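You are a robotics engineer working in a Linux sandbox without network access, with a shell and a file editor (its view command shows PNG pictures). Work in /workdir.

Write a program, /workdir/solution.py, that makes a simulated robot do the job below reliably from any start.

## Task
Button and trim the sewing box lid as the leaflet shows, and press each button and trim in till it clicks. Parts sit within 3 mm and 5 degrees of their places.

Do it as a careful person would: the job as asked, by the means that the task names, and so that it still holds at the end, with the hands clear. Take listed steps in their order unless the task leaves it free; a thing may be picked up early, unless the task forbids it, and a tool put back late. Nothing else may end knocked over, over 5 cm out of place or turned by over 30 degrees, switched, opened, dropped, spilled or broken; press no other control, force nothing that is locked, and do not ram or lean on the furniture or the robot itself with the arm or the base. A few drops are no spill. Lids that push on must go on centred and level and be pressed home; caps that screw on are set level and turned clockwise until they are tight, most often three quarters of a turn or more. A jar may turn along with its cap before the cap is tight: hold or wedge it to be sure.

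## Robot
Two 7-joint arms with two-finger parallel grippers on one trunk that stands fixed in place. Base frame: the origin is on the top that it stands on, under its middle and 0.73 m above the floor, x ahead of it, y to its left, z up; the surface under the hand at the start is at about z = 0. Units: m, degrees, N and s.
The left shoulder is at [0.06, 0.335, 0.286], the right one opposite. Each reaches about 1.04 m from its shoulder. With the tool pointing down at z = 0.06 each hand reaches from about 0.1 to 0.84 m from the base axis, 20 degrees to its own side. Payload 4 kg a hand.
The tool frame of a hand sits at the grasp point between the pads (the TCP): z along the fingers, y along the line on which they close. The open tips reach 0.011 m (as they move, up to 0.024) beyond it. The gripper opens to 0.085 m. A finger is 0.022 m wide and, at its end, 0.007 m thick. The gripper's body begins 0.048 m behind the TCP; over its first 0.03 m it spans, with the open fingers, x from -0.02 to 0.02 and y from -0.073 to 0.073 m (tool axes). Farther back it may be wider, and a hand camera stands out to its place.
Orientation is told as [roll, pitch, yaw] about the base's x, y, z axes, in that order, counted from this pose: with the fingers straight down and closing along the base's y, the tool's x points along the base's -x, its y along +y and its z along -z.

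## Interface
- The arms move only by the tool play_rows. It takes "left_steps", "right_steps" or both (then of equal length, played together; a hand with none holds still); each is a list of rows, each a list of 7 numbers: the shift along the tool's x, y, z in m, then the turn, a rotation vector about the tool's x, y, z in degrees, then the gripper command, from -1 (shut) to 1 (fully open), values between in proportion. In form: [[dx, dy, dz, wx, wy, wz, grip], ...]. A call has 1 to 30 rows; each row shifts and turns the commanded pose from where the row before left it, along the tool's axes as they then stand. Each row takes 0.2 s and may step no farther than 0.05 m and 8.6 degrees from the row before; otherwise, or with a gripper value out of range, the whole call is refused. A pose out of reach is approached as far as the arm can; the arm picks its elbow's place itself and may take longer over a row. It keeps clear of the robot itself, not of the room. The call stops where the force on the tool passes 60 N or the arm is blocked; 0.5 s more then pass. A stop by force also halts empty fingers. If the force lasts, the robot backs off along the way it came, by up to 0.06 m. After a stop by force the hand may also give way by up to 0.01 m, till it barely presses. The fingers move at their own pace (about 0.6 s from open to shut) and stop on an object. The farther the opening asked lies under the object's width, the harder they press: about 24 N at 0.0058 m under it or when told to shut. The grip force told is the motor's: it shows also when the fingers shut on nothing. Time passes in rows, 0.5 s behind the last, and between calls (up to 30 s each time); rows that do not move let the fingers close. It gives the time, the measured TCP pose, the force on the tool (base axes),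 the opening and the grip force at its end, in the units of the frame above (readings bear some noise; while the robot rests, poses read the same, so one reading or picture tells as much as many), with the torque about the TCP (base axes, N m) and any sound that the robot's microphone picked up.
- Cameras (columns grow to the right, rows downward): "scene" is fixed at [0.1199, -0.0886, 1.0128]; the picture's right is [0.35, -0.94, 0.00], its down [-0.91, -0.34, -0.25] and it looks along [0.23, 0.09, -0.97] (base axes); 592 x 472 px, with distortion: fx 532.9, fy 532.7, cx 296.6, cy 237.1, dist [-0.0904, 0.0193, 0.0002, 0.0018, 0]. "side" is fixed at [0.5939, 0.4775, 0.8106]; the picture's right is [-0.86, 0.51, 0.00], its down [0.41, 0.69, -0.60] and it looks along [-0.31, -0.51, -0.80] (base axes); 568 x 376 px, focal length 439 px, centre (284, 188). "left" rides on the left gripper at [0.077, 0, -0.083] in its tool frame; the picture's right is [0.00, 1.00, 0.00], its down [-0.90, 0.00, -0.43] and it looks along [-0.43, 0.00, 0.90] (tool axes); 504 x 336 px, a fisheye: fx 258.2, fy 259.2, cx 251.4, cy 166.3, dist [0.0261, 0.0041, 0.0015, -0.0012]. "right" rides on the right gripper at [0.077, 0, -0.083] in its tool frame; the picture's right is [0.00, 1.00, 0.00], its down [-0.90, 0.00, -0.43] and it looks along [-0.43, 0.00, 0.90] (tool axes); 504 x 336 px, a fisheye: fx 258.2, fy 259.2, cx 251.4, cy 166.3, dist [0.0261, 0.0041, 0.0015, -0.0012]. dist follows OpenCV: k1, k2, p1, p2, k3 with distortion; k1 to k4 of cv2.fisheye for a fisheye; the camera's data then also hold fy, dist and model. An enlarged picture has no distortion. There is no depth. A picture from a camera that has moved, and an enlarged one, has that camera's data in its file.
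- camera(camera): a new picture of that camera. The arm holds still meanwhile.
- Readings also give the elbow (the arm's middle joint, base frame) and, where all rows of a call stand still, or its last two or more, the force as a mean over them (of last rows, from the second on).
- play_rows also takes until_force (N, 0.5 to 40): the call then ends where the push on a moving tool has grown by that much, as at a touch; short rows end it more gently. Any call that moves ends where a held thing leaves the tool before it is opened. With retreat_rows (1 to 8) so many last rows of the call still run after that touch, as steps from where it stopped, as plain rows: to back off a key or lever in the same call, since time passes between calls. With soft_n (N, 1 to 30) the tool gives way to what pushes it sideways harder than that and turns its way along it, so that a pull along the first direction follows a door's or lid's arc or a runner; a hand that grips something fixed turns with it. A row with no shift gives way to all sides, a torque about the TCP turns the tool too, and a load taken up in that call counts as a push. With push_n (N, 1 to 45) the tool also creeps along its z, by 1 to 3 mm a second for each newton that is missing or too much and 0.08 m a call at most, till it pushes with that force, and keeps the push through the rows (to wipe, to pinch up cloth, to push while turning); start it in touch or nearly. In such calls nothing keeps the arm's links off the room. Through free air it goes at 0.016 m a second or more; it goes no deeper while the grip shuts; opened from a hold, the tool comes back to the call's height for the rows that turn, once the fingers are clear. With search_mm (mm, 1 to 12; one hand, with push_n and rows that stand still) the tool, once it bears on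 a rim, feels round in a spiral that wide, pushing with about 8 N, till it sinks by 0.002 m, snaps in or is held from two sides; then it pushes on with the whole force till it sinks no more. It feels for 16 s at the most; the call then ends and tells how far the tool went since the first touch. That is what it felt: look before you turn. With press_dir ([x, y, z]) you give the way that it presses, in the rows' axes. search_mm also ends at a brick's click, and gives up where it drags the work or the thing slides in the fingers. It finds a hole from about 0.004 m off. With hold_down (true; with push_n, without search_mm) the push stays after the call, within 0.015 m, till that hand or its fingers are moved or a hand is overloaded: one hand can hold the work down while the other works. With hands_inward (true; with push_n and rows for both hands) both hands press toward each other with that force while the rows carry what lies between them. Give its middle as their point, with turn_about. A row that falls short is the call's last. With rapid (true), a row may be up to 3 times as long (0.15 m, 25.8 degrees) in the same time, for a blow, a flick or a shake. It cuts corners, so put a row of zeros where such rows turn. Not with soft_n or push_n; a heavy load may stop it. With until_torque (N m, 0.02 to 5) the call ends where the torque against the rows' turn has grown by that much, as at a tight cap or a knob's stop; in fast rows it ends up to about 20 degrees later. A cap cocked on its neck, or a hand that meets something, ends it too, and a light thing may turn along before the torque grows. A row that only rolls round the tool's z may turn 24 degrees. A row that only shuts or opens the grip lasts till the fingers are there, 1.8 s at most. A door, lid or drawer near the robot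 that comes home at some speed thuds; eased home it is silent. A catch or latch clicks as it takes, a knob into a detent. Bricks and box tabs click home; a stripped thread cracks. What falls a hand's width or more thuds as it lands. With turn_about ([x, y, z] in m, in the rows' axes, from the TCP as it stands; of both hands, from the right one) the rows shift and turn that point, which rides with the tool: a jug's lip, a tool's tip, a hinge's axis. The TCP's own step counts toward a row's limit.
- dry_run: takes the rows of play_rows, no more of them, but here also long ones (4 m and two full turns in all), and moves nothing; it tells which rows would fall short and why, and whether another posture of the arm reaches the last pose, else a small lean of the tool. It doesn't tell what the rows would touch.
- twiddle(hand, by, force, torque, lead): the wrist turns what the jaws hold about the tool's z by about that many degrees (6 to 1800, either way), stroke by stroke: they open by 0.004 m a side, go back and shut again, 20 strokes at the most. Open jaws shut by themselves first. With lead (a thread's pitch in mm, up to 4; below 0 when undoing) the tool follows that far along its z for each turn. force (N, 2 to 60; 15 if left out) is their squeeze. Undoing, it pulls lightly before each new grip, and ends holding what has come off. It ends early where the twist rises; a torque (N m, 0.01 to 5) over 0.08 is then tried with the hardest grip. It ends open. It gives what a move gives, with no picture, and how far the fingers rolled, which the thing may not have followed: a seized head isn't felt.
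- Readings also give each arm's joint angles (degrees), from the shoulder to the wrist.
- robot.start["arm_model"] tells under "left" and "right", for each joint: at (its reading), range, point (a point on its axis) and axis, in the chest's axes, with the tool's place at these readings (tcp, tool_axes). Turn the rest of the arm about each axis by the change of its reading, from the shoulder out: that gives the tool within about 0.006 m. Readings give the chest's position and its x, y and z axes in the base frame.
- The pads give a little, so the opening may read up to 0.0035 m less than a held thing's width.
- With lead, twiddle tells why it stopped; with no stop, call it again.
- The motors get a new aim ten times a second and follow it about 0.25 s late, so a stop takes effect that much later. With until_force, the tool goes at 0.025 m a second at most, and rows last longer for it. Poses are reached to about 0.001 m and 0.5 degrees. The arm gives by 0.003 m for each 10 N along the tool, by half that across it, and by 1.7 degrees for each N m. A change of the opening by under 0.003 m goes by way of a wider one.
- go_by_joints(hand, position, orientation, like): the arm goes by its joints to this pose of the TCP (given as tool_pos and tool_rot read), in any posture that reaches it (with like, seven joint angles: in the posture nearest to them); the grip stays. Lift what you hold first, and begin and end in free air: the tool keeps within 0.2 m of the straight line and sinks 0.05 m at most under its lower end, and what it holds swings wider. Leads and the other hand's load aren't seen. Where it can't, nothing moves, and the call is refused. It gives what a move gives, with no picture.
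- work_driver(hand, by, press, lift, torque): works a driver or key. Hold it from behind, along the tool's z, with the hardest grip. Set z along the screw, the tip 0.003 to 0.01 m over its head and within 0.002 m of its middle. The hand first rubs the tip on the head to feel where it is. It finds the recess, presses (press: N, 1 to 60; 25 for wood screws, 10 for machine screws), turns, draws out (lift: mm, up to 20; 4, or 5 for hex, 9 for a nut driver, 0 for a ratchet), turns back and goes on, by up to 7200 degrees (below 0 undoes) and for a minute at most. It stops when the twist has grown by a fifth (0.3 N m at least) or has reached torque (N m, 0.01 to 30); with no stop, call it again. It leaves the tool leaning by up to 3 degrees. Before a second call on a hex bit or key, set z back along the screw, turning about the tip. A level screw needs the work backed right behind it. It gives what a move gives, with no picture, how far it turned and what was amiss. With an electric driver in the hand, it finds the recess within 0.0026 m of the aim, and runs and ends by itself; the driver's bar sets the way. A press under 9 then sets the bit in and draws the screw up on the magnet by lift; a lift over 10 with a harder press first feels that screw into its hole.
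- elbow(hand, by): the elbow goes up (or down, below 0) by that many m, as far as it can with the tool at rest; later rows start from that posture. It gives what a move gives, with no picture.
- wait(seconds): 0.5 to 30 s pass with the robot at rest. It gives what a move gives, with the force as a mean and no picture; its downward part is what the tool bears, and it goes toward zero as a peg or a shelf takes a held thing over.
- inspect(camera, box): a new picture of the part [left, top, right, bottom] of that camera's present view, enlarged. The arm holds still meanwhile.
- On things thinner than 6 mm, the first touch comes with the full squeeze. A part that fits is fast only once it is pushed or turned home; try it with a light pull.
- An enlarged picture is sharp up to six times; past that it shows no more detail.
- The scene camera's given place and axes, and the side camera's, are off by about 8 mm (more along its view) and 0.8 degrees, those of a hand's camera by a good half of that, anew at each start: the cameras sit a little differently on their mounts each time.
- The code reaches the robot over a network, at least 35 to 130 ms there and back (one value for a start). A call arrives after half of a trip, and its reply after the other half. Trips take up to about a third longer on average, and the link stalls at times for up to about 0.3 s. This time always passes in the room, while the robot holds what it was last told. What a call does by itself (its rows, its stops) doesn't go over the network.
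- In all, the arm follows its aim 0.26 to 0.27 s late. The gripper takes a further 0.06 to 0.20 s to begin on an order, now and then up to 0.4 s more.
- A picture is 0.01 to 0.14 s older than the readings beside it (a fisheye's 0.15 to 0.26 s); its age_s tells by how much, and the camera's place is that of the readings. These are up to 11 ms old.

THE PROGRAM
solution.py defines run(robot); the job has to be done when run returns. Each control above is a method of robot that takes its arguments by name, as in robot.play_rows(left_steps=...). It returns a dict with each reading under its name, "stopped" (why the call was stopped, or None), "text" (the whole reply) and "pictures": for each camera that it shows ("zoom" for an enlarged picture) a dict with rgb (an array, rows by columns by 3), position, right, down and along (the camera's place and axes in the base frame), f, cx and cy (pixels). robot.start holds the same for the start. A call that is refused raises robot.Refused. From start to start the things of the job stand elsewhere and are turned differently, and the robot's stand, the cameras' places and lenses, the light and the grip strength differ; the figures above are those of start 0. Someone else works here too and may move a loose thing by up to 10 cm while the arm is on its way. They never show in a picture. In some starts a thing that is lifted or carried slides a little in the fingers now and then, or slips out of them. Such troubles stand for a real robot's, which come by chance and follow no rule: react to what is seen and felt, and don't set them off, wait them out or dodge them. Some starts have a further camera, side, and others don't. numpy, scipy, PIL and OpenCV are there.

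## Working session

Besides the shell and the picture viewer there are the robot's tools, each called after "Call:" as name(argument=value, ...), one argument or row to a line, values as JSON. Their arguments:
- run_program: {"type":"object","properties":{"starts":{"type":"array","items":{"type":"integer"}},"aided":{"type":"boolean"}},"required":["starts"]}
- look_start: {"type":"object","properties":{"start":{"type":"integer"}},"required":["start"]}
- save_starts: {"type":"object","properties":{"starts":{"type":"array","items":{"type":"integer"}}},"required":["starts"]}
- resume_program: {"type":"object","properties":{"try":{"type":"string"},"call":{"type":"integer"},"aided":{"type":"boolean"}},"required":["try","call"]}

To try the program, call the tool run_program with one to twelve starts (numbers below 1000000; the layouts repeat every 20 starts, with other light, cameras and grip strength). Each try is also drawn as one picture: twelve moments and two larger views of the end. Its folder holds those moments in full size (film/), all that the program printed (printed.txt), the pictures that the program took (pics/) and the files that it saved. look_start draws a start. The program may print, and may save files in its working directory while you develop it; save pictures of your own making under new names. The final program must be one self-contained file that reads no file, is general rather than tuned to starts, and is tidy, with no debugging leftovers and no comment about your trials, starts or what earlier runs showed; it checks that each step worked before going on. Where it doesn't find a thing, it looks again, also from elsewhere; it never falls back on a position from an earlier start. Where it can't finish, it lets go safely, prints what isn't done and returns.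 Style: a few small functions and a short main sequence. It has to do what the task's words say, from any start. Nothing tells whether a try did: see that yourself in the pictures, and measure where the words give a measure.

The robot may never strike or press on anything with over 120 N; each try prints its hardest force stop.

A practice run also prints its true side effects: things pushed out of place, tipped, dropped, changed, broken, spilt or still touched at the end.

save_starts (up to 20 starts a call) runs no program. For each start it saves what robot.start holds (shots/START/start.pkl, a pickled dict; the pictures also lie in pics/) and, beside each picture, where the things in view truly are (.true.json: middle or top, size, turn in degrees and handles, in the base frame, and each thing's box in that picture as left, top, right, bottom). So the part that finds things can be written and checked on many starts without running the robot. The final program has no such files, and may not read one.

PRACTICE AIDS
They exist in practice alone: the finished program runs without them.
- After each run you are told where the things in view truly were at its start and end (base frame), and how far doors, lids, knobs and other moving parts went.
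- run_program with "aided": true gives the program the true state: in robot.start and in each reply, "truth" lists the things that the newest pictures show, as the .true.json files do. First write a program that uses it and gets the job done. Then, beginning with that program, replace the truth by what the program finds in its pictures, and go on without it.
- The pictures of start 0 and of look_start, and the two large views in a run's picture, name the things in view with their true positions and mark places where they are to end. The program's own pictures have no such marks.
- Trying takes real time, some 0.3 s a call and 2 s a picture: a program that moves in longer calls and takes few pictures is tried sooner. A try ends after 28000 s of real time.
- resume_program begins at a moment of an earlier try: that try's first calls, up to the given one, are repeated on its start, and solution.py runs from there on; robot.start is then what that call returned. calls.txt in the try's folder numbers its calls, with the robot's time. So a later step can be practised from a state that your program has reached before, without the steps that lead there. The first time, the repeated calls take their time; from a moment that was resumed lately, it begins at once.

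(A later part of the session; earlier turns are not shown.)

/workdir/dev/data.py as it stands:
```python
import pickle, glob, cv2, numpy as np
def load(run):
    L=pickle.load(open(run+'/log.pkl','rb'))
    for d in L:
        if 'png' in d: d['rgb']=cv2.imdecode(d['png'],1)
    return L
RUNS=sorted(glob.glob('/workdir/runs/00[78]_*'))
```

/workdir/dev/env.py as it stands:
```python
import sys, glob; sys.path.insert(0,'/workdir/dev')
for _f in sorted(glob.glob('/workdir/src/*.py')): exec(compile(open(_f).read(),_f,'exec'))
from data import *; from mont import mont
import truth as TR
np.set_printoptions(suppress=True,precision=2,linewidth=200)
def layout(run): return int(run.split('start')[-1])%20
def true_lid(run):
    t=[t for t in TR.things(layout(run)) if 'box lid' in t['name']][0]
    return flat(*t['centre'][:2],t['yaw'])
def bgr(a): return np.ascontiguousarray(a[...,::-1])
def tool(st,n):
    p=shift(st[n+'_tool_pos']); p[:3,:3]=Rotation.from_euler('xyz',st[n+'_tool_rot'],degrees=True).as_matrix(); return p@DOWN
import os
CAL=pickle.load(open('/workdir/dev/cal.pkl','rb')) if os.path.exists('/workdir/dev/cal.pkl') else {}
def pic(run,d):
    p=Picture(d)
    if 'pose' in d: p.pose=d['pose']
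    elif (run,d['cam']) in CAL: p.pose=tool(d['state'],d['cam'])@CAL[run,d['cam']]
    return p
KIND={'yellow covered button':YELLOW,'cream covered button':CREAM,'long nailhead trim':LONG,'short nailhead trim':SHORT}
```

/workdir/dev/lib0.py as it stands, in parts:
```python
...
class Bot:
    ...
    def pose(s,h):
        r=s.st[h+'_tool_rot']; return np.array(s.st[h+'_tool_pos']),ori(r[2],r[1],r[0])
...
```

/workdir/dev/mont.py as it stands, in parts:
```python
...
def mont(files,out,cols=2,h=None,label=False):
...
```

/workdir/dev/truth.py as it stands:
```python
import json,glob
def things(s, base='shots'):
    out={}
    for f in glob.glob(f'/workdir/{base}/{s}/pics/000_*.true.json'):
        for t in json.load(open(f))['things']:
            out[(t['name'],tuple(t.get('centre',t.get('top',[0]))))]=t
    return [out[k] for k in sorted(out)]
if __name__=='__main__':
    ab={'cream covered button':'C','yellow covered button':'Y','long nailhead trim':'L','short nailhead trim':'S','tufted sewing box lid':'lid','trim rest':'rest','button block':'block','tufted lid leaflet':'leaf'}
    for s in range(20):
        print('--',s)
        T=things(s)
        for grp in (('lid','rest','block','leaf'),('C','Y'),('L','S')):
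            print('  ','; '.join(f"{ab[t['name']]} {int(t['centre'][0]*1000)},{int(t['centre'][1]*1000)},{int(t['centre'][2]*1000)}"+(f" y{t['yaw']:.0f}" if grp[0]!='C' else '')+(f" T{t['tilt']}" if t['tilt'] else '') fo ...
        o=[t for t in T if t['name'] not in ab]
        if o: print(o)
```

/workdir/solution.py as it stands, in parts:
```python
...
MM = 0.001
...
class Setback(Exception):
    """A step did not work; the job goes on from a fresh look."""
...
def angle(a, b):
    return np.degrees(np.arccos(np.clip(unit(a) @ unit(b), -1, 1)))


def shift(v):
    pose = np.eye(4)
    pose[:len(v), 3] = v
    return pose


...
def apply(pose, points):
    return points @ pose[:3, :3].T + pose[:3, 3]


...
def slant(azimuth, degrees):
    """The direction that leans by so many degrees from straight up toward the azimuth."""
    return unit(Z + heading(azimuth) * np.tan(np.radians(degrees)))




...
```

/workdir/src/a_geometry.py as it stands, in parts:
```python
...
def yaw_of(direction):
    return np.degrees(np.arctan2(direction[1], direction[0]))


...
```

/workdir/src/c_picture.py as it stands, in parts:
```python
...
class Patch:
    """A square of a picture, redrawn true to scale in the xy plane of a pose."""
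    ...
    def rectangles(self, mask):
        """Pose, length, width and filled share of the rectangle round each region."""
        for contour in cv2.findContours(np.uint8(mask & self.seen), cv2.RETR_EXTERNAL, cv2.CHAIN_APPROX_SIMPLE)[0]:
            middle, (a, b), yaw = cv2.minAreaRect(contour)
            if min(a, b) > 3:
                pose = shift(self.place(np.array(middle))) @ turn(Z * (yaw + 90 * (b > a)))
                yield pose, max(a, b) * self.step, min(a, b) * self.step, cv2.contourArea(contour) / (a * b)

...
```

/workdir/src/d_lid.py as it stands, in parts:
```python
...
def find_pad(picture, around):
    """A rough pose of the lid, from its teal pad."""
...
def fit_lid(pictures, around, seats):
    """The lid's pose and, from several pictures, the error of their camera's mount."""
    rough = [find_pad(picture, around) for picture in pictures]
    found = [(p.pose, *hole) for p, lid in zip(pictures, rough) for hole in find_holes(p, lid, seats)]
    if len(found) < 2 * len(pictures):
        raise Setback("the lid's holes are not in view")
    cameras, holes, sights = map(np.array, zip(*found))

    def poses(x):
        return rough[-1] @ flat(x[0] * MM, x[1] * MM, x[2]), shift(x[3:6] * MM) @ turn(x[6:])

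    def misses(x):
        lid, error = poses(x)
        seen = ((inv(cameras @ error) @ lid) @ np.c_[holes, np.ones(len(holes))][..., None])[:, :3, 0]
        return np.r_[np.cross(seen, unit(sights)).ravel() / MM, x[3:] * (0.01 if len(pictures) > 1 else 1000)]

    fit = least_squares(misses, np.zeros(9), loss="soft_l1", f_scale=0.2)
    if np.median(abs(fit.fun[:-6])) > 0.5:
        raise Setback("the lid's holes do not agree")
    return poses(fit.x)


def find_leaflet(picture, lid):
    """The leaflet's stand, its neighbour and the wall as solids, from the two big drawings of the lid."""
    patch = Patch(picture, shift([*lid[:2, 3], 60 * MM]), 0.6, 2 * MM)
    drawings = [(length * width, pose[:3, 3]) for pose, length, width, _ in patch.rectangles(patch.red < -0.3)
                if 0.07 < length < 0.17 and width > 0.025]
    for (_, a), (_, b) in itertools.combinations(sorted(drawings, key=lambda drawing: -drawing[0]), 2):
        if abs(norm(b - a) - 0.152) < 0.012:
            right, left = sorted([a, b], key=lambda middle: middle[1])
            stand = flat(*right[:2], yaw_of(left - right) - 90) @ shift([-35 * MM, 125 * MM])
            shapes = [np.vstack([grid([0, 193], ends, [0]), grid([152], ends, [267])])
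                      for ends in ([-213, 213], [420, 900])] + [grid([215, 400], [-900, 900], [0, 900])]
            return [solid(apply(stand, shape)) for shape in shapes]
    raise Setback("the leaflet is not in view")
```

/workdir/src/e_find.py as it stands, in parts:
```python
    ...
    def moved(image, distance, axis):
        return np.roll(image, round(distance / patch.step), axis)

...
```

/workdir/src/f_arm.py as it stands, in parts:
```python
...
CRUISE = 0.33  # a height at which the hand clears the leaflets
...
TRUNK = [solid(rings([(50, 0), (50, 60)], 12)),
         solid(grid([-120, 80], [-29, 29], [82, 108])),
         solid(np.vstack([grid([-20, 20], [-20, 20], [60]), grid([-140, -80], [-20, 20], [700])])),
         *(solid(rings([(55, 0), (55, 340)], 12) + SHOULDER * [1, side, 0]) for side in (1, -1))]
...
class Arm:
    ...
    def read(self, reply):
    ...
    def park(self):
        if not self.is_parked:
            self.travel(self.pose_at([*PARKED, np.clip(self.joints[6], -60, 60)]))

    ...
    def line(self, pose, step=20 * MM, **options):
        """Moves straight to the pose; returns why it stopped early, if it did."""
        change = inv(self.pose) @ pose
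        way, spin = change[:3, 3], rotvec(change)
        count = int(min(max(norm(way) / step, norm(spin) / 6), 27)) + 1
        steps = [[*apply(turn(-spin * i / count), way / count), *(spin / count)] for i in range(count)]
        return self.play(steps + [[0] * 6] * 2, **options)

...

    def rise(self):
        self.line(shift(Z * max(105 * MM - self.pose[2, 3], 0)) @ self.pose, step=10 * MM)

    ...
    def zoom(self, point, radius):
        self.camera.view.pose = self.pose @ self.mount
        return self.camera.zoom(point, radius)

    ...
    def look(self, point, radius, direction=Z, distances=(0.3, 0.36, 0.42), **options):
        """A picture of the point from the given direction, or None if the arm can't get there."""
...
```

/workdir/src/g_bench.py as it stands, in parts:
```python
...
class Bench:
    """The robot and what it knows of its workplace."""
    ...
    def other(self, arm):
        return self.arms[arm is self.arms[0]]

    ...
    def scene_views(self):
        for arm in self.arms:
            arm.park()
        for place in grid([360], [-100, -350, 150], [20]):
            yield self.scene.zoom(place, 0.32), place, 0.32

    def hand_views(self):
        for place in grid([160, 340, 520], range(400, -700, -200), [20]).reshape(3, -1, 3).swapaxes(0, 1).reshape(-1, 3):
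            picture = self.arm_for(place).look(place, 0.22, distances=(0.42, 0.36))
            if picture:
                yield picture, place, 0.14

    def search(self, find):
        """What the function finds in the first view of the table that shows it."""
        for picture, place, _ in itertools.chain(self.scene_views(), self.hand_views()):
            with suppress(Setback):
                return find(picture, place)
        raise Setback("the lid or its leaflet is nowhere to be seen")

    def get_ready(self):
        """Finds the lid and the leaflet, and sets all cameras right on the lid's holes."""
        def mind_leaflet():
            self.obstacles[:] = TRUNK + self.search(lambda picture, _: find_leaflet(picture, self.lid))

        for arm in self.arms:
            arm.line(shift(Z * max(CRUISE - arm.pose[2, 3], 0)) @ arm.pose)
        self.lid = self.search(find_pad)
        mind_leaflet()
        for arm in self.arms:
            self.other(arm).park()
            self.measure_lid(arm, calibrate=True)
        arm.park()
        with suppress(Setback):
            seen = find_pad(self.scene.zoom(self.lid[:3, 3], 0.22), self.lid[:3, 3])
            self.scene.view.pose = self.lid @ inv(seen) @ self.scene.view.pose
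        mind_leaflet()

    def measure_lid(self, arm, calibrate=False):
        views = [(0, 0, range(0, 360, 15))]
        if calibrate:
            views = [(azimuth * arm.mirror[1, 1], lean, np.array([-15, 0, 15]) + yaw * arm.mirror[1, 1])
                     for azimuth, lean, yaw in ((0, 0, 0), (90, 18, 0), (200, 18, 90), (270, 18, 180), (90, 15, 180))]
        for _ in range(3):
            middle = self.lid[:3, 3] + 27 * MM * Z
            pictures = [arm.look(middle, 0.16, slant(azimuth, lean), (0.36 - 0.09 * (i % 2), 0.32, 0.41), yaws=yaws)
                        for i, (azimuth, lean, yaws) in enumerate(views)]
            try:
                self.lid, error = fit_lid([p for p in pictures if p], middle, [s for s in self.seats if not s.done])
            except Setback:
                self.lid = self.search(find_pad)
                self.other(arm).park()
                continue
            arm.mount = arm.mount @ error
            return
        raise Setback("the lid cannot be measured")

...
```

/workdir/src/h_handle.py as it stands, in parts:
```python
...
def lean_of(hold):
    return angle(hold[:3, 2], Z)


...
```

```bash
cd /workdir; python3 - <<'E'
s=open('src/g_bench.py').read()
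a=s.index("    def search(self"); b=s.index("    def measure_lid")
s=s[:a]+'''    def seek_lid(self):
        for picture, place, _ in itertools.chain(self.scene_views(), self.hand_views()):
            with suppress(Setback):
                return find_pad(picture, place)
        raise Setback("the lid is nowhere to be seen")

    def seek_leaflet(self, arm):
        for aside, lean in itertools.product((-0.06, 0.1, -0.2), (30, 15)):
            picture = arm.look(self.lid[:3, 3] + [0.2, aside, 0.06], 0.25, slant(180, lean), (0.45, 0.52))
            if picture:
                with suppress(Setback):
                    return find_leaflet(picture, self.lid)
        raise Setback("the leaflet is nowhere to be seen")

    def get_ready(self):
        """Finds the lid and the leaflet, and sets all cameras right on the lid's holes."""
        for arm in self.arms:
            arm.rise(CRUISE)
        self.lid = self.seek_lid()
        self.obstacles += self.seek_leaflet(self.arms[1])
        for arm in reversed(self.arms):
            self.other(arm).park()
            self.measure_lid(arm, calibrate=True)
        self.obstacles[:] = TRUNK + self.seek_leaflet(arm)
        arm.park()
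        with suppress(Setback):
            seen = find_pad(self.scene.zoom(self.lid[:3, 3], 0.22), self.lid[:3, 3])
            self.scene.view.pose = self.lid @ inv(seen) @ self.scene.view.pose

'''+s[b:]
s=s.replace("self.search(find_pad)","self.seek_lid()")
open('src/g_bench.py','w').write(s)
s=open('src/f_arm.py').read()
s=s.replace('''    def rise(self):
        self.line(shift(Z * max(105 * MM - self.pose[2, 3], 0)) @ self.pose, step=10 * MM)''','''    def rise(self, height=105 * MM):
        if self.pose[2, 3] < height:
            self.line(shift(Z * (height - self.pose[2, 3])) @ self.pose, step=10 * MM)''')
open('src/f_arm.py','w').write(s)
s=open('src/d_lid.py').read()
s=s.replace("yaw_of(left - right) - 90)","yaw_of(left - right) - 87.5)").replace("patch.red < -0.3)\n","patch.red < -0.25)\n")
s=s.replace("if len(found) < 2 * len(pictures):","if len(found) < max(2 * len(pictures), 2):")
open('src/d_lid.py','w').write(s)
E
cat > dev/rec.py <<'E'


# ---- development recorder
import pickle, time, sys, traceback
np.set_printoptions(suppress=True,precision=1,linewidth=200)
LOG=[]; TRACE=open('trace.txt','w',buffering=1); R=None; BENCH=None
NAMES={YELLOW:'yellow covered button',CREAM:'cream covered button',LONG:'long nailhead trim',SHORT:'short nailhead trim'}
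def say(*a): print(f'[{R.n} {R.last.get("time_s",0):.0f}s]',*a,file=TRACE)
class Rec:
    def __init__(s,r): s._r=r; s.start=r.start; s.Refused=r.Refused; s.truth=r.start.get('truth'); s.last=r.start; s.n=0
    def __getattr__(s,name):
        def f(**k):
            s.n+=1
            try: out=getattr(s._r,name)(**k)
            except s.Refused as e:
                say('   REFUSED',name,str(e)[:200]); raise
            if 'left_tool_pos' in out: s.last=out
            if out.get('truth'): s.truth=out['truth']
            h='left' if 'left_steps' in k or k.get('hand')=='left' else 'right'
            if out.get('stopped') or out.get('heard'): say('   ',h,'stop:',str(out.get('stopped'))[:70],'| heard',out.get('heard'),np.array(out[h+'_tool_pos'])*1000,'F',out[h+'_ft_force'],'w',out[h+'_gripper_width'])
            if name=='dry_run' and 'every row is in reach' not in out['text']: say('   dry:',out['text'][:200])
            if 'search_mm' in k: say('   search:',out['text'][:400])
            for key,p in (out.get('pictures') or {}).items():
                fr=sys._getframe(1); stack=[]
                while fr and len(stack)<14: stack.append(fr.f_code.co_name); fr=fr.f_back
                d=dict(p); d['png']=cv2.imencode('.png',d.pop('rgb'))[1]
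                d.update(cam=k['camera'],tag='',call=s.n,stack=stack,truth=out.get('truth'),state={a:b for a,b in s.last.items() if a not in('pictures','truth','text','arm_model')})
                if BENCH:
                    cam=BENCH.scene if k['camera']=='scene' else BENCH.arms[k['camera']=='right'].camera
                    d['pose']=cam.view.pose.copy(); d['held']=[(a.name,a.kind.name,a.hold.copy()) for a in BENCH.arms if a.kind]; d['lid']=BENCH.lid; d['done']=[q.done for q in BENCH.seats]; d['obstacles']=list(BENCH.obstacles)
                LOG.append(d)
            return out
        return f
def against(kind,pose):
    c=apply(pose,Z*(.5 if kind.is_button else -.5)*MM); s=f'{c*1000} tilt {angle(pose[:3,2],-Z):.1f}'
    T=[t for t in R.truth or [] if t['name']==NAMES[kind]]
    if T:
        t=min(T,key=lambda t:norm(c-t['centre'])); s+=f' err {(c-t["centre"])*1000} true tilt {t["tilt"]}'
    return s
def short(p): return f'{p[:3,3]*1000} lean {angle(p[:3,2],-Z):.0f} yaw {yaw_of(-p[:,0]):.0f}'
def trace(owner,name,show):
    g=owner[name] if isinstance(owner,dict) else getattr(owner,name)
    def w(*a,**k):
        try: r=g(*a,**k)
        except Setback as e:
            say(name,'SETBACK',e); raise
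        say(name,show(r,*a)); return r
    if isinstance(owner,dict): owner[name]=w
    else: setattr(owner,name,w)
G=globals()
trace(G,'fit_part',lambda r,p,k,s:f'{k.name} n{len(p)} match {r[0]:.2f} '+against(k,r[1]))
trace(G,'follow',lambda r,arms,k,p,*_:f'match {r[0]:.2f} moved(tool) {(inv(arms[0].pose)@(r[1]-p))[:3,3]*1000} by {angle(r[1][:3,2],p[:3,2]):.1f} '+against(k,r[1]))
trace(G,'pick',lambda r,*a:f'{r.name} w {r.width*1000:.1f} lean in hand {lean_of(r.hold):.0f} at {r.hold[:3,3]*1000} '+short(r.pose))
trace(G,'lay_down',lambda r,*a:r*1000)
trace(G,'hand_over',lambda r,*a:f'{r.name} w {r.width*1000:.1f} at {r.hold[:3,3]*1000}')
trace(G,'insert',lambda r,b,arm,*a:f'{r.pose[:2,3]*1000} '+short(arm.pose))
trace(G,'press_home',lambda r,b,arm,s:f'DONE {s.kind.name} {arm.sounds}')
trace(Bench,'survey',lambda r,b,k,m:f'{k.name} {[(p[:2]*1000).astype(int).tolist() for p in r]}')
trace(Bench,'measure_lid',lambda r,b,*a:f'{b.lid[:2,3]*1000} {yaw_of(b.lid[:,0]):.2f}')
trace(Bench,'seek_leaflet',lambda r,*a:[(np.array([-q[3]*1000,yaw_of(q)])) for q in r[0] if q[0]<-.5 or q[1]>.9])
_init=Bench.__init__
def init(self,*a):
    global BENCH
    _init(self,*a); BENCH=self
Bench.__init__=init
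_run=run
def run(robot):
    global R
    R=Rec(robot)
    try: (G.get('main') or _run)(R)
    except Exception: say(traceback.format_exc()); print(traceback.format_exc()[-600:])
    finally: say('END cpu',time.process_time()); pickle.dump(LOG,open('log.pkl','wb'))
E
cat > dev/build.sh <<'E'
#!/bin/bash
# dev/build.sh [extra files]: src + recorder (+ extras) -> solution.py
cd /workdir; cat src/*.py dev/rec.py "$@" > solution.py; python3 -m py_compile solution.py && wc -l solution.py
E
chmod +x dev/build.sh; dev/build.sh
df -h /workdir | tail -1
```

```text
1183 solution.py
/dev/vda        252G  2.1G   80G   3% /
```

Call:
run_program(
  starts=[6,11,18],
  aided=true,
)

```text
start 6: the program ran to its end; ended at 84 s after 42 calls; force stops 0; side effects: none; picture: runs/009_start6/film.png
truly, at the start (base frame, m): tufted sewing box lid middle [0.362, -0.181, 0.019], turned -88.0 degrees; cream covered button middle [0.365, 0.177, 0.014], turned 11.0 degrees; yellow covered button middle [0.199, 0.058, 0.014], turned 27.0 degrees; cream covered button middle [0.431, -0.022, 0.014], turned 24.0 degrees; cream covered button middle [0.173, -0.129, 0.014], turned 0.0 degrees; yellow covered button middle [0.546, 0.07, 0.014], turned 90.0 degrees; cream covered button middle [0.193, -0.186, 0.014], turned -118.0 degrees; yellow covered button middle [0.169, -0.083, 0.014], turned -1.0 degrees; yellow covered button middle [0.501, 0.097, 0.014], turned -82.0 degrees; long nailhead trim middle [0.355, -0.348, 0.017], turned 3.0 degrees; long nailhead trim middle [0.359, -0.428, 0.017], turned 3.0 degrees; short nailhead trim middle [0.357, -0.388, 0.017], turned -87.0 degrees; short nailhead trim middle [0.36, -0.468, 0.017], turned -87.0 degrees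; red remnant middle [0.506, -0.609, 0.013], its own corners [[0.442, -0.546, 0.001], [0.416, -0.666, 0.003], [0.566, -0.694, 0.001], [0.598, -0.536, 0.009]], 39% lying open; button block middle [0.356, 0.035, 0.01], turned -90.0 degrees; blue remnant middle [0.31, -0.61, 0.013], its own corners [[0.208, -0.528, 0.005], [0.234, -0.691, 0.001], [0.364, -0.701, 0.001], [0.371, -0.531, 0.001]], 38% lying open
truly, at the end (base frame, m): tufted sewing box lid middle [0.362, -0.181, 0.019], turned -88.0 degrees; cream covered button middle [0.365, 0.177, 0.014], turned 11.0 degrees; yellow covered button middle [0.199, 0.058, 0.014], turned 27.0 degrees; cream covered button middle [0.431, -0.022, 0.014], turned 24.0 degrees; cream covered button middle [0.173, -0.129, 0.014], turned 0.0 degrees; yellow covered button middle [0.546, 0.07, 0.014], turned 90.0 degrees; cream covered button middle [0.193, -0.186, 0.014], turned -118.0 degrees; yellow covered button middle [0.169, -0.083, 0.014], turned -1.0 degrees; yellow covered button middle [0.501, 0.097, 0.014], turned -82.0 degrees; long nailhead trim middle [0.355, -0.348, 0.017], turned 3.0 degrees; long nailhead trim middle [0.359, -0.428, 0.017], turned 3.0 degrees; short nailhead trim middle [0.357, -0.388, 0.017], turned -87.0 degrees; short nailhead trim middle [0.36, -0.468, 0.017], turned -87.0 degrees; brass toe cup middle [0.331, 0.579, 0.009], turned -90.0 degrees; blue remnant middle [0.31, -0.61, 0.013], its own corners [[0.208, -0.528, 0.005], [0.234, -0.691, 0.001], [0.364, -0.701, 0.001], [0.371, -0.531, 0.001]], 38% lying open; brass toe cup middle [0.331, 0.636, 0.009], turned -90.0 degrees
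Stopped: the leaflet is nowhere to be seen.
Not done: yellow button, yellow button, yellow button, yellow button, cream button, cream button, cream button, cream button, long trim, long trim, short trim, short trim.

start 11: the program ran to its end; ended at 90 s after 45 calls; force stops 0; side effects: none; picture: runs/009_start11/film.png
truly, at the start (base frame, m): tufted sewing box lid middle [0.356, -0.175, 0.019], turned -90.0 degrees; cream covered button middle [0.131, -0.006, 0.014], turned -60.0 degrees; yellow covered button middle [0.49, -0.002, 0.014], turned 113.0 degrees; cream covered button middle [0.215, -0.039, 0.014], turned 33.0 degrees; cream covered button middle [0.393, 0.174, 0.014], turned -40.0 degrees; yellow covered button middle [0.181, -0.084, 0.014], turned 106.0 degrees; cream covered button middle [0.492, -0.099, 0.014], turned 111.0 degrees; yellow covered button middle [0.578, 0.118, 0.014], turned -135.0 degrees; yellow covered button middle [0.214, -0.201, 0.014], turned 30.0 degrees; long nailhead trim middle [0.351, -0.339, 0.017], turned 4.0 degrees; long nailhead trim middle [0.356, -0.419, 0.017], turned 4.0 degrees; short nailhead trim middle [0.353, -0.379, 0.017], turned -86.0 degrees; short nailhead trim middle [0.358, -0.459, 0.017], turned -86.0 degrees; tufted lid leaflet middle [0.621, -0.166, 0.133], turned -91.0 degrees; button block middle [0.356, 0.035, 0.01], turned -90.0 degrees; trim rest middle [0.354, -0.399, 0.008], turned -86.0 degrees
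truly, at the end (base frame, m): tufted sewing box lid middle [0.356, -0.175, 0.019], turned -90.0 degrees; cream covered button middle [0.131, -0.006, 0.014], turned -60.0 degrees; yellow covered button middle [0.49, -0.002, 0.014], turned 113.0 degrees; cream covered button middle [0.215, -0.039, 0.014], turned 33.0 degrees; cream covered button middle [0.393, 0.174, 0.014], turned -40.0 degrees; yellow covered button middle [0.181, -0.084, 0.014], turned 106.0 degrees; cream covered button middle [0.492, -0.099, 0.014], turned 111.0 degrees; yellow covered button middle [0.578, 0.118, 0.014], turned -135.0 degrees; yellow covered button middle [0.214, -0.201, 0.014], turned 30.0 degrees; long nailhead trim middle [0.351, -0.339, 0.017], turned 4.0 degrees; long nailhead trim middle [0.356, -0.419, 0.017], turned 4.0 degrees; short nailhead trim middle [0.353, -0.379, 0.017], turned -86.0 degrees; short nailhead trim middle [0.358, -0.459, 0.017], turned -86.0 degrees; blue remnant middle [0.31, -0.61, 0.013], its own corners [[0.208, -0.528, 0.005], [0.234, -0.691, 0.001], [0.364, -0.701, 0.001], [0.371, -0.531, 0.001]], 38% lying open; side stretcher middle [0.331, 0.465, 0.012], turned -90.0 degrees; short footstool rail middle [0.406, 0.48, 0.01], turned -90.0 degrees
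Stopped: the leaflet is nowhere to be seen.
Not done: yellow button, yellow button, yellow button, yellow button, cream button, cream button, cream button, cream button, long trim, long trim, short trim, short trim.

start 18: the program ran to its end; ended at 1157 s after 639 calls; force stops 0; side effects: lid trim0 is still touched; picture: runs/009_start18/film.png
truly, at the start (base frame, m): tufted sewing box lid middle [0.354, -0.175, 0.019], turned -92.0 degrees; cream covered button middle [0.155, -0.114, 0.014], turned 173.0 degrees; yellow covered button middle [0.517, 0.107, 0.014], turned 103.0 degrees; cream covered button middle [0.4, 0.105, 0.014], turned 174.0 degrees; cream covered button middle [0.48, -0.161, 0.014], turned 3.0 degrees; yellow covered button middle [0.364, 0.161, 0.014], turned 70.0 degrees; cream covered button middle [0.486, -0.116, 0.014], turned -46.0 degrees; yellow covered button middle [0.343, 0.096, 0.014], turned 178.0 degrees; yellow covered button middle [0.202, 0.005, 0.014], turned -15.0 degrees; long nailhead trim middle [0.356, -0.345, 0.017], turned 0.0 degrees; long nailhead trim middle [0.356, -0.425, 0.017], turned 0.0 degrees; short nailhead trim middle [0.356, -0.385, 0.017], turned -90.0 degrees; short nailhead trim middle [0.356, -0.465, 0.017], turned -90.0 degrees; red remnant middle [0.506, -0.609, 0.013], its own corners [[0.442, -0.546, 0.001], [0.416, -0.666, 0.003], [0.566, -0.694, 0.001], [0.598, -0.536, 0.009]], 39% lying open; blue remnant middle [0.31, -0.61, 0.013], its own corners [[0.208, -0.528, 0.005], [0.234, -0.691, 0.001], [0.364, -0.701, 0.001], [0.371, -0.531, 0.001]], 38% lying open; trim rest middle [0.356, -0.405, 0.008], turned -90.0 degrees
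truly, at the end (base frame, m): tufted sewing box lid middle [0.354, -0.175, 0.019], turned -92.0 degrees; cream covered button middle [0.314, -0.104, 0.028], turned -98.0 degrees; yellow covered button middle [0.355, -0.14, 0.028], turned 12.0 degrees; cream covered button middle [0.398, -0.106, 0.028], turned 171.0 degrees; cream covered button middle [0.31, -0.244, 0.028], turned -2.0 degrees; yellow covered button middle [0.396, -0.176, 0.028], turned 73.0 degrees; cream covered button middle [0.394, -0.246, 0.028], turned -49.0 degrees; yellow covered button middle [0.312, -0.174, 0.028], turned 163.0 degrees; yellow covered button middle [0.353, -0.21, 0.028], turned 73.0 degrees; long nailhead trim middle [0.321, -0.555, 0.286], turned 20.0 degrees; long nailhead trim middle [0.158, 0.125, 0.01], turned 0.0 degrees; short nailhead trim middle [0.356, -0.385, 0.017], turned -90.0 degrees; short nailhead trim middle [0.356, -0.465, 0.017], turned -90.0 degrees; brass toe cup middle [0.331, 0.579, 0.009], turned -90.0 degrees; blue remnant middle [0.31, -0.61, 0.013], its own corners [[0.208, -0.528, 0.005], [0.234, -0.691, 0.001], [0.364, -0.701, 0.001], [0.371, -0.531, 0.001]], 38% lying open; brass toe cup middle [0.331, 0.636, 0.009], turned -90.0 degrees
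Looking again: the lid cannot be measured.
Looking again: the long trim does not go in.
Looking again: the lid cannot be measured.
Looking again: the lid cannot be measured.
Stopped: there is no bare place on the table.
Not done: long trim, long trim, short trim, short trim.
```

```bash
cd /workdir; cut -c1-190 runs/009_start18/trace.txt | sed -n '1,32p;85,140p'; python3 - <<'E'
exec(open('/workdir/dev/env.py').read())
ims=[]
for r in ('runs/009_start6','runs/009_start11','runs/009_start18'):
    for d in [d for d in load(r) if 'seek_leaflet' in d['stack']][:2]:
        p=pic(r,d); ims.append(bgr(p.rgb)); patch=Patch(p, shift([*d['lid'][:2, 3], 60 * MM]), 0.6, 2 * MM)
        print([(pose[:2,3]*1000,round(a*1000),round(b*1000)) for pose,a,b,f in patch.rectangles(patch.red<-0.25) if a>.06])
mont(ims,'dev/a.png',6,250)
E
```

```text
[12 21s] seek_leaflet [array([-464.5,  178.5]), array([24.8, 88.5])]
[27 52s] measure_lid [ 354.6 -174.8] 88.49
[43 84s] measure_lid [ 354.8 -174.8] 88.44
[46 88s] seek_leaflet [array([-463.8,  177.9]), array([21.8, 87.9])]
[51 94s] survey yellow button [[516, 105], [343, 93], [364, 158]]
[61 106s] fit_part yellow button n3 match 0.51 [516.7 107.4  13.6] tilt 1.7 err [-0.3  0.4 -0.4] true tilt 0
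[65 111s] follow match 0.59 moved(tool) [-1.2  0.2  2.1] by 1.7 [515.7 107.2  11.5] tilt 1.7 err [-1.3  0.2 -2.5] true tilt 0
[69 122s] pick left w 20.8 lean in hand 0 at [-0.1 -0.  24.5] [516.8 107.4 106.6] lean 0 yaw 180
[72 126s] measure_lid [ 354.4 -174.8] 88.42
[75 130s] follow match 0.38 moved(tool) [-4.4  0.3  5.1] by 4.8 [ 355.2 -135.7   62.6] tilt 4.6 err [-0.8  4.3 -4.4] true tilt 0
[77 137s]     left stop: stopped in row 21 (left hand): the force on the tool changed by as muc | heard snap [ 355.4 -140.2   52.8] F [-0.2, 0.0, 0.9] w 0.0208
[78 138s] insert [35.  0.] [ 355.4 -140.2   53. ] lean 0 yaw 88
[82 147s]     left stop: stopped in row 20 (left hand): the force on the tool changed by as muc | heard None [ 355.3 -139.2   65. ] F [-0.3, -0.8, 0.7] w 0.0
[84 150s] press_home DONE yellow button snap
[94 165s] fit_part yellow button n3 match 0.52 [342.8  95.9  13.8] tilt 1.7 err [-0.2 -0.1 -0.2] true tilt 0
[98 173s] follow match 0.62 moved(tool) [-1.5  0.1  2.3] by 1.8 [342.9  97.6  11.5] tilt 1.8 err [-0.1  1.6 -2.5] true tilt 0
[102 184s] pick left w 20.9 lean in hand 0 at [ 0.3  0.  24.6] [341.3  96.7 104.9] lean 1 yaw 90
[105 188s] measure_lid [ 354.8 -175.1] 88.38
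[108 191s] follow match 0.40 moved(tool) [-4.5  0.2  4.9] by 5.1 [ 312.7 -169.6   62.5] tilt 5.1 err [-0.3  4.4 -4.5] true tilt 0
[111 200s]     left stop: stopped in row 20 (left hand): the force on the tool changed by as muc | heard snap [ 312.4 -174.1   52.9] F [-0.3, -0.4, -0.4] w 0.0209
[112 201s] insert [ 0. 42.] [ 311.9 -175.1   53.8] lean 0 yaw 89
[116 210s]     left stop: stopped in row 20 (left hand): the force on the tool changed by as muc | heard None [ 312.4 -173.    64.8] F [-1.2, 1.2, 1.2] w 0.0
[118 213s] press_home DONE yellow button snap
[128 228s] fit_part yellow button n3 match 0.51 [363.9 161.1  13.5] tilt 1.6 err [-0.1  0.1 -0.5] true tilt 0
[132 234s] follow match 0.53 moved(tool) [ 0.3 -0.1 -0.6] by 1.6 [363.9 161.   14.1] tilt 1.6 err [-0.1 -0.   0.1] true tilt 0
[136 244s] pick left w 21.3 lean in hand 0 at [ 0.3  0.  24.8] [364.2 161.2 104. ] lean 0 yaw 30
[139 249s] measure_lid [ 354.8 -175.1] 88.46
[142 252s] follow match 0.40 moved(tool) [-2.7  0.3  3.3] by 3.7 [ 398.7 -174.6   64.6] tilt 3.7 err [ 2.7  1.4 -3.4] true tilt 0
[145 259s]     left stop: stopped in row 12 (left hand): the force on the tool changed by as muc | heard None [ 396.6 -175.9   61.2] F [-0.2, 0.4, -1.1] w 0.0213
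[149 264s] measure_lid [ 354.7 -174.8] 88.46
[152 267s] follow match 0.39 moved(tool) [-2.7  0.3  3.3] by 3.6 [ 398.9 -174.1   64.2] tilt 3.7 err [ 1.9  1.9 -2.8] true tilt 0
[154 274s]     left stop: stopped in row 17 (left hand): the force on the tool changed by as muc | heard None [ 396.9 -175.6   57.9] F [0.0, 0.8, 1.2] w 0.0213
[406 698s] follow match 0.16 moved(tool) [-0.4  0.5  1.1] by 0.3 [ 355.3 -425.4   14.9] tilt 0.3 err [-0.7 -0.4 -2.1] true tilt 0
[412 711s] pick right w 13.8 lean in hand 0 at [ 0.7  0.  25.8] [ 356.7 -423.9  105.3] lean 0 yaw 180
[427 732s] measure_lid SETBACK the lid cannot be measured
[427 732s] insert SETBACK the lid cannot be measured
[440 763s]     right stop: stopped in row 19 (right hand): the force on the tool changed by as mu | heard None [157.  124.2  53.9] F [-0.1, -0.5, 1.6] w 0.0138
[442 767s] lay_down [157.4 125.1   0. ]
[446 773s] survey long trim [[154, 136], [358, -341]]
[457 797s] fit_part long trim n3 match 0.11 [153.  136.4  18.1] tilt 91.4 err [ 0.   0.4 -0.9] true tilt 93
[461 802s] follow match 0.13 moved(tool) [ 1.3  0.1 -4.2] by 2.0 [153.9 136.7  22.3] tilt 92.0 err [0.9 0.7 3.3] true tilt 93
[467 816s] pick right w 10.1 lean in hand 90 at [-40.4   5.   19. ] [183.1 160.6 106. ] lean 5 yaw -150
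[476 831s] follow match 0.07 moved(tool) [ 0.2 -0.2 -0.9] by 0.3 [349.5  -7.1 220.9] tilt 45.1 err [ 0.5 -0.1 -0.1] true tilt 46
[482 848s] hand_over left w 14.0 at [-0.6  0.  26.5]
[488 862s]     left stop: stopped (left hand): the held thing left the tool; the commanded pose  | heard thud [521.3 205.9 310.1] F [-1.4, -3.3, -0.7] w 0.0001
[491 866s] measure_lid [ 355.1 -174.8] 88.41
[494 872s] follow match -0.04 moved(tool) [-1.1  0.1  2. ] by 2.6 [ 272.2 -171.3   65. ] tilt 2.5 err [-83.8 173.7  48. ] true tilt 0
[503 888s] measure_lid [ 355.1 -175.1] 88.39
[506 891s] follow match -0.04 moved(tool) [-1.6  0.8  3. ] by 2.9 [ 271.6 -171.2   63.7] tilt 2.8 err [-84.4 173.8  46.7] true tilt 0
[513 904s] measure_lid [ 355. -175.] 88.43
[516 908s] follow match -0.05 moved(tool) [-1.1  0.1  1.7] by 2.6 [ 271.6 -171.7   65.2] tilt 2.6 err [-84.4 173.3  48.2] true tilt 0
[520 918s] insert SETBACK the long trim does not go in
[524 924s] survey long trim [[464, 198], [358, -341]]
[534 942s] fit_part long trim n3 match 0.13 [469.9 204.7  10.2] tilt 179.4 err [-1.1 -0.3  0.2] true tilt 180
[538 948s] follow match 0.16 moved(tool) [ 0.8 -0.5 -1. ] by 2.3 [470.4 203.9  11.3] tilt 177.7 err [-0.6 -1.1  1.3] true tilt 180
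[544 963s] pick left w 14.0 lean in hand 180 at [-39.6   0.   15.9] [471.6 165.6 105.4] lean 0 yaw 91
[553 980s] follow match 0.07 moved(tool) [-0.7 -0.4  1. ] by 0.9 [349.7   5.9 220.1] tilt 89.4 err [-0.3 -0.1 -0.9] true tilt 90
[560 999s] hand_over right w 14.0 at [ 0.1  0.  26. ]
[575 1023s] measure_lid SETBACK the lid cannot be measured
[575 1023s] insert SETBACK the lid cannot be measured
[589 1058s]     right stop: stopped in row 3 (right hand): the force on the tool changed by as muc | heard None [157.5 125.3  36. ] F [-0.2, -0.3, 0.4] w 0.014
[591 1062s] lay_down [157.4 125.1   0. ]
[595 1068s] survey long trim [[358, -341], [169, 120]]
[605 1090s] fit_part long trim n3 match 0.16 [ 355.8 -345.4   16.5] tilt 2.7 err [-0.2 -0.4 -0.5] true tilt 0
[610 1103s] follow match 0.17 moved(tool) [ 0.1  0.3 -0.2] by 0.5 [ 355.9 -345.5   16.7] tilt 0.6 err [-0.1 -0.5 -0.3] true tilt 0
[613 1112s] pick right w 13.8 lean in hand 0 at [ 0.2  0.  26.2] [ 355.  -345.6  105. ] lean 0 yaw -180
[628 1135s] measure_lid SETBACK the lid cannot be measured
[628 1135s] insert SETBACK the lid cannot be measured
[638 1152s] lay_down SETBACK there is no bare place on the table
[639 1157s] END cpu 53.011712354
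[(array([721.24,  12.82]), 110, 52), (array([ 556.33, -185.45]), 97, 45), (array([ 360.5 , -186.09]), 193, 128), (array([ 551.77, -341.17]), 122, 71)]
[(array([726.46,  58.08]), 111, 48), (array([ 560.61, -140.02]), 96, 44), (array([ 352.36, -180.22]), 188, 124), (array([ 550.36, -292.22]), 112, 68)]
[(array([749.84,  22.52]), 112, 54), (array([ 572.02, -171.75]), 98, 47), (array([ 354.65, -172.63]), 193, 128), (array([ 561.12, -327.92]), 124, 72)]
[(array([746.19, -46.27]), 90, 58), (array([ 569.05, -183.94]), 98, 51), (array([ 353.26, -163.12]), 184, 128), (array([ 556.75, -336.84]), 144, 72)]
```

View /workdir/dev/a.png

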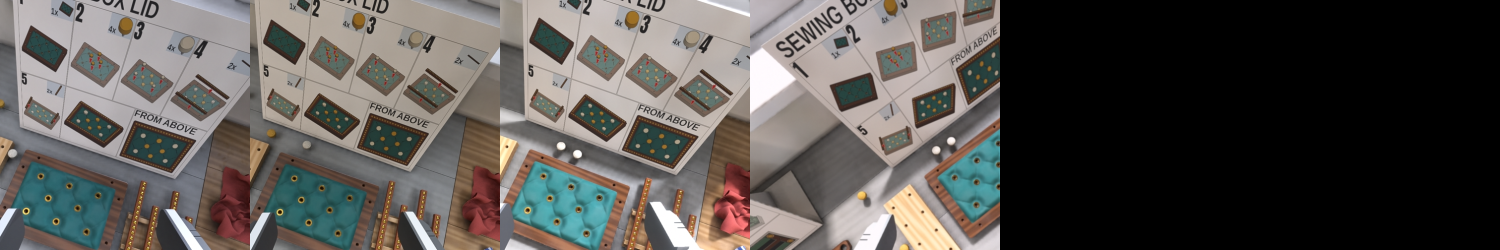

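```bash
cd /workdir; cut -c1-190 runs/009_start18/trace.txt | sed -n '33,84p' | grep -E "stop|follow|pick" | sed 's/the force on the tool changed by as mu.//; s/stopped in row//' | cut -c1-130; sed -n '76,84p;145,146p;488p' runs/009_start18/calls.txt | cut -c1-200; python3 - <<'E'
exec(open('/workdir/dev/env.py').read())
r='runs/009_start18'; L=load(r)
F=[d for d in L if 'follow' in d['stack']]
print([d['call'] for d in F])
ims=[bgr(d['rgb']) for d in L if d['call'] in (65,75,142,406,415,475,476,552,553,538,461,494)]
mont(ims,'dev/a.png',4,400)
E
```

```text
[160 285s]     left stop:  19 (left hand):  | heard snap [ 396.6 -175.9   64.9] F [0.0, 0.4, 0.6] w 0.0
[222 376s] follow match 0.54 moved(tool) [-1.   0.1  2.7] by 1.1 [203.1   4.3  11. ] tilt 1.1 err [ 1.1 -0.7 -3. ] true tilt 0
[225 386s] pick left w 21.5 lean in hand 0 at [-0.3 -0.  25.5] [201.8   4.3 105. ] lean 0 yaw -45
[231 394s] follow match 0.32 moved(tool) [-2.6  0.5  3.3] by 5.9 [ 356.  -207.2   64. ] tilt 6.1 err [ 2.   2.8 -3. ] true tilt 1
[235 403s]     left stop:  17 (left hand):  | heard None [ 353.5 -210.    57.8] F [-0.9, 0.5, 1.1] w 0.0215
[240 414s]     left stop:  20 (left hand):  | heard snap [ 353.8 -208.5   65.1] F [-0.7, 0.4, -0.1] w 0.0001
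[260 445s] follow match 0.49 moved(tool) [-0.2  0.2  0.6] by 1.8 [ 155.3 -114.2   12.9] tilt 1.8 err [ 0.3 -0.2 -1.1] true tilt 0
[263 454s] pick left w 21.7 lean in hand 0 at [-0.5 -0.  25.4] [ 155.1 -114.4  105.9] lean 0 yaw -15
[269 462s] follow match 0.36 moved(tool) [-2.4  0.2  2.7] by 4.3 [ 315.3 -101.6   65. ] tilt 4.1 err [ 0.3  2.4 -3. ] true tilt 2
[271 470s]     left stop:  20 (left hand):  | heard snap [ 314.2 -104.1   53.6] F [0.1, -0.7, -2.1] w 0.0212
[277 481s]     left stop:  20 (left hand):  | heard None [ 315.2 -103.5   64.9] F [0.0, 1.1, 1.4] w 0.0001
[294 507s] follow match 0.58 moved(tool) [-0.1  0.2  0.3] by 2.3 [ 479.6 -161.2   13.3] tilt 2.3 err [-0.4 -0.2 -0.7] true tilt 0
[297 516s] pick right w 21.2 lean in hand 0 at [ 0.4 -0.  25.3] [ 479.  -161.9  105.7] lean 0 yaw -135
[303 524s] follow match 0.29 moved(tool) [-1.7  0.4 -1. ] by 28.0 [ 310.2 -246.    68.6] tilt 27.9 err [-0.8 -1.   1.6] true tilt 
[307 533s]     right stop:  16 (right hand): | heard None [ 310.6 -243.5   58.5] F [-0.1, 0.1, 1.1] w 0.0212
[315 547s]     right stop:  19 (right hand): | heard snap [ 311.1 -244.8   65. ] F [0.0, 0.4, 0.9] w 0.0
[331 565s] follow match 0.58 moved(tool) [-0.4  0.1  0.3] by 2.6 [ 485.5 -115.9   13.2] tilt 2.6 err [-0.5  0.1 -0.8] true tilt 0
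[335 576s] pick right w 21.8 lean in hand 0 at [-0.2 -0.  24.7] [ 485.  -115.7  105.4] lean 0 yaw -135
[341 584s] follow match 0.28 moved(tool) [-1.5  0.   1.8] by 4.5 [ 394.3 -247.4   65.7] tilt 4.5 err [-0.7 -1.4 -1.3] true tilt 0
[346 594s]     right stop:  16 (right hand): | heard None [ 395.1 -246.2   58.3] F [-0.5, 0.8, -0.1] w 0.0218
[351 604s]     right stop:  19 (right hand): | heard snap [ 395.7 -246.1   65. ] F [-0.1, -0.4, 1.7] w 0.0
[369 631s] follow match 0.51 moved(tool) [-0.5  0.2  0.7] by 2.6 [400.5 105.8  12.7] tilt 2.6 err [ 0.5  0.8 -1.3] true tilt 0
[373 642s] pick left w 21.4 lean in hand 0 at [-0.  -0.  24.8] [400.1 106.  105.1] lean 0 yaw 60
[379 648s] follow match 0.36 moved(tool) [-1.6  0.1  1.7] by 2.1 [ 399.4 -104.7   65.9] tilt 2.2 err [ 0.4  1.3 -2.1] true tilt 0
[381 655s]     left stop:  17 (left hand):  | heard None [ 398.6 -106.2   57.7] F [-0.3, 0.6, 0.6] w 0.0214
[386 665s]     left stop:  21 (left hand):  | heard snap [ 399.2 -106.3   65.2] F [0.3, 0.4, 1.0] w 0.0
76 131.9 s play_rows
77 136.8 s play_rows
78 138.0 s play_rows
79 140.1 s play_rows
80 141.3 s play_rows
81 142.6 s play_rows
82 147.2 s play_rows
83 148.5 s play_rows
84 150.1 s play_rows
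145 258.8 s play_rows
146 260.9 s play_rows
488 861.8 s go_by_joints
[65, 75, 98, 108, 132, 142, 152, 222, 231, 260, 269, 294, 303, 331, 341, 369, 379, 406, 461, 475, 476, 494, 506, 516, 538, 552, 553, 610]
```

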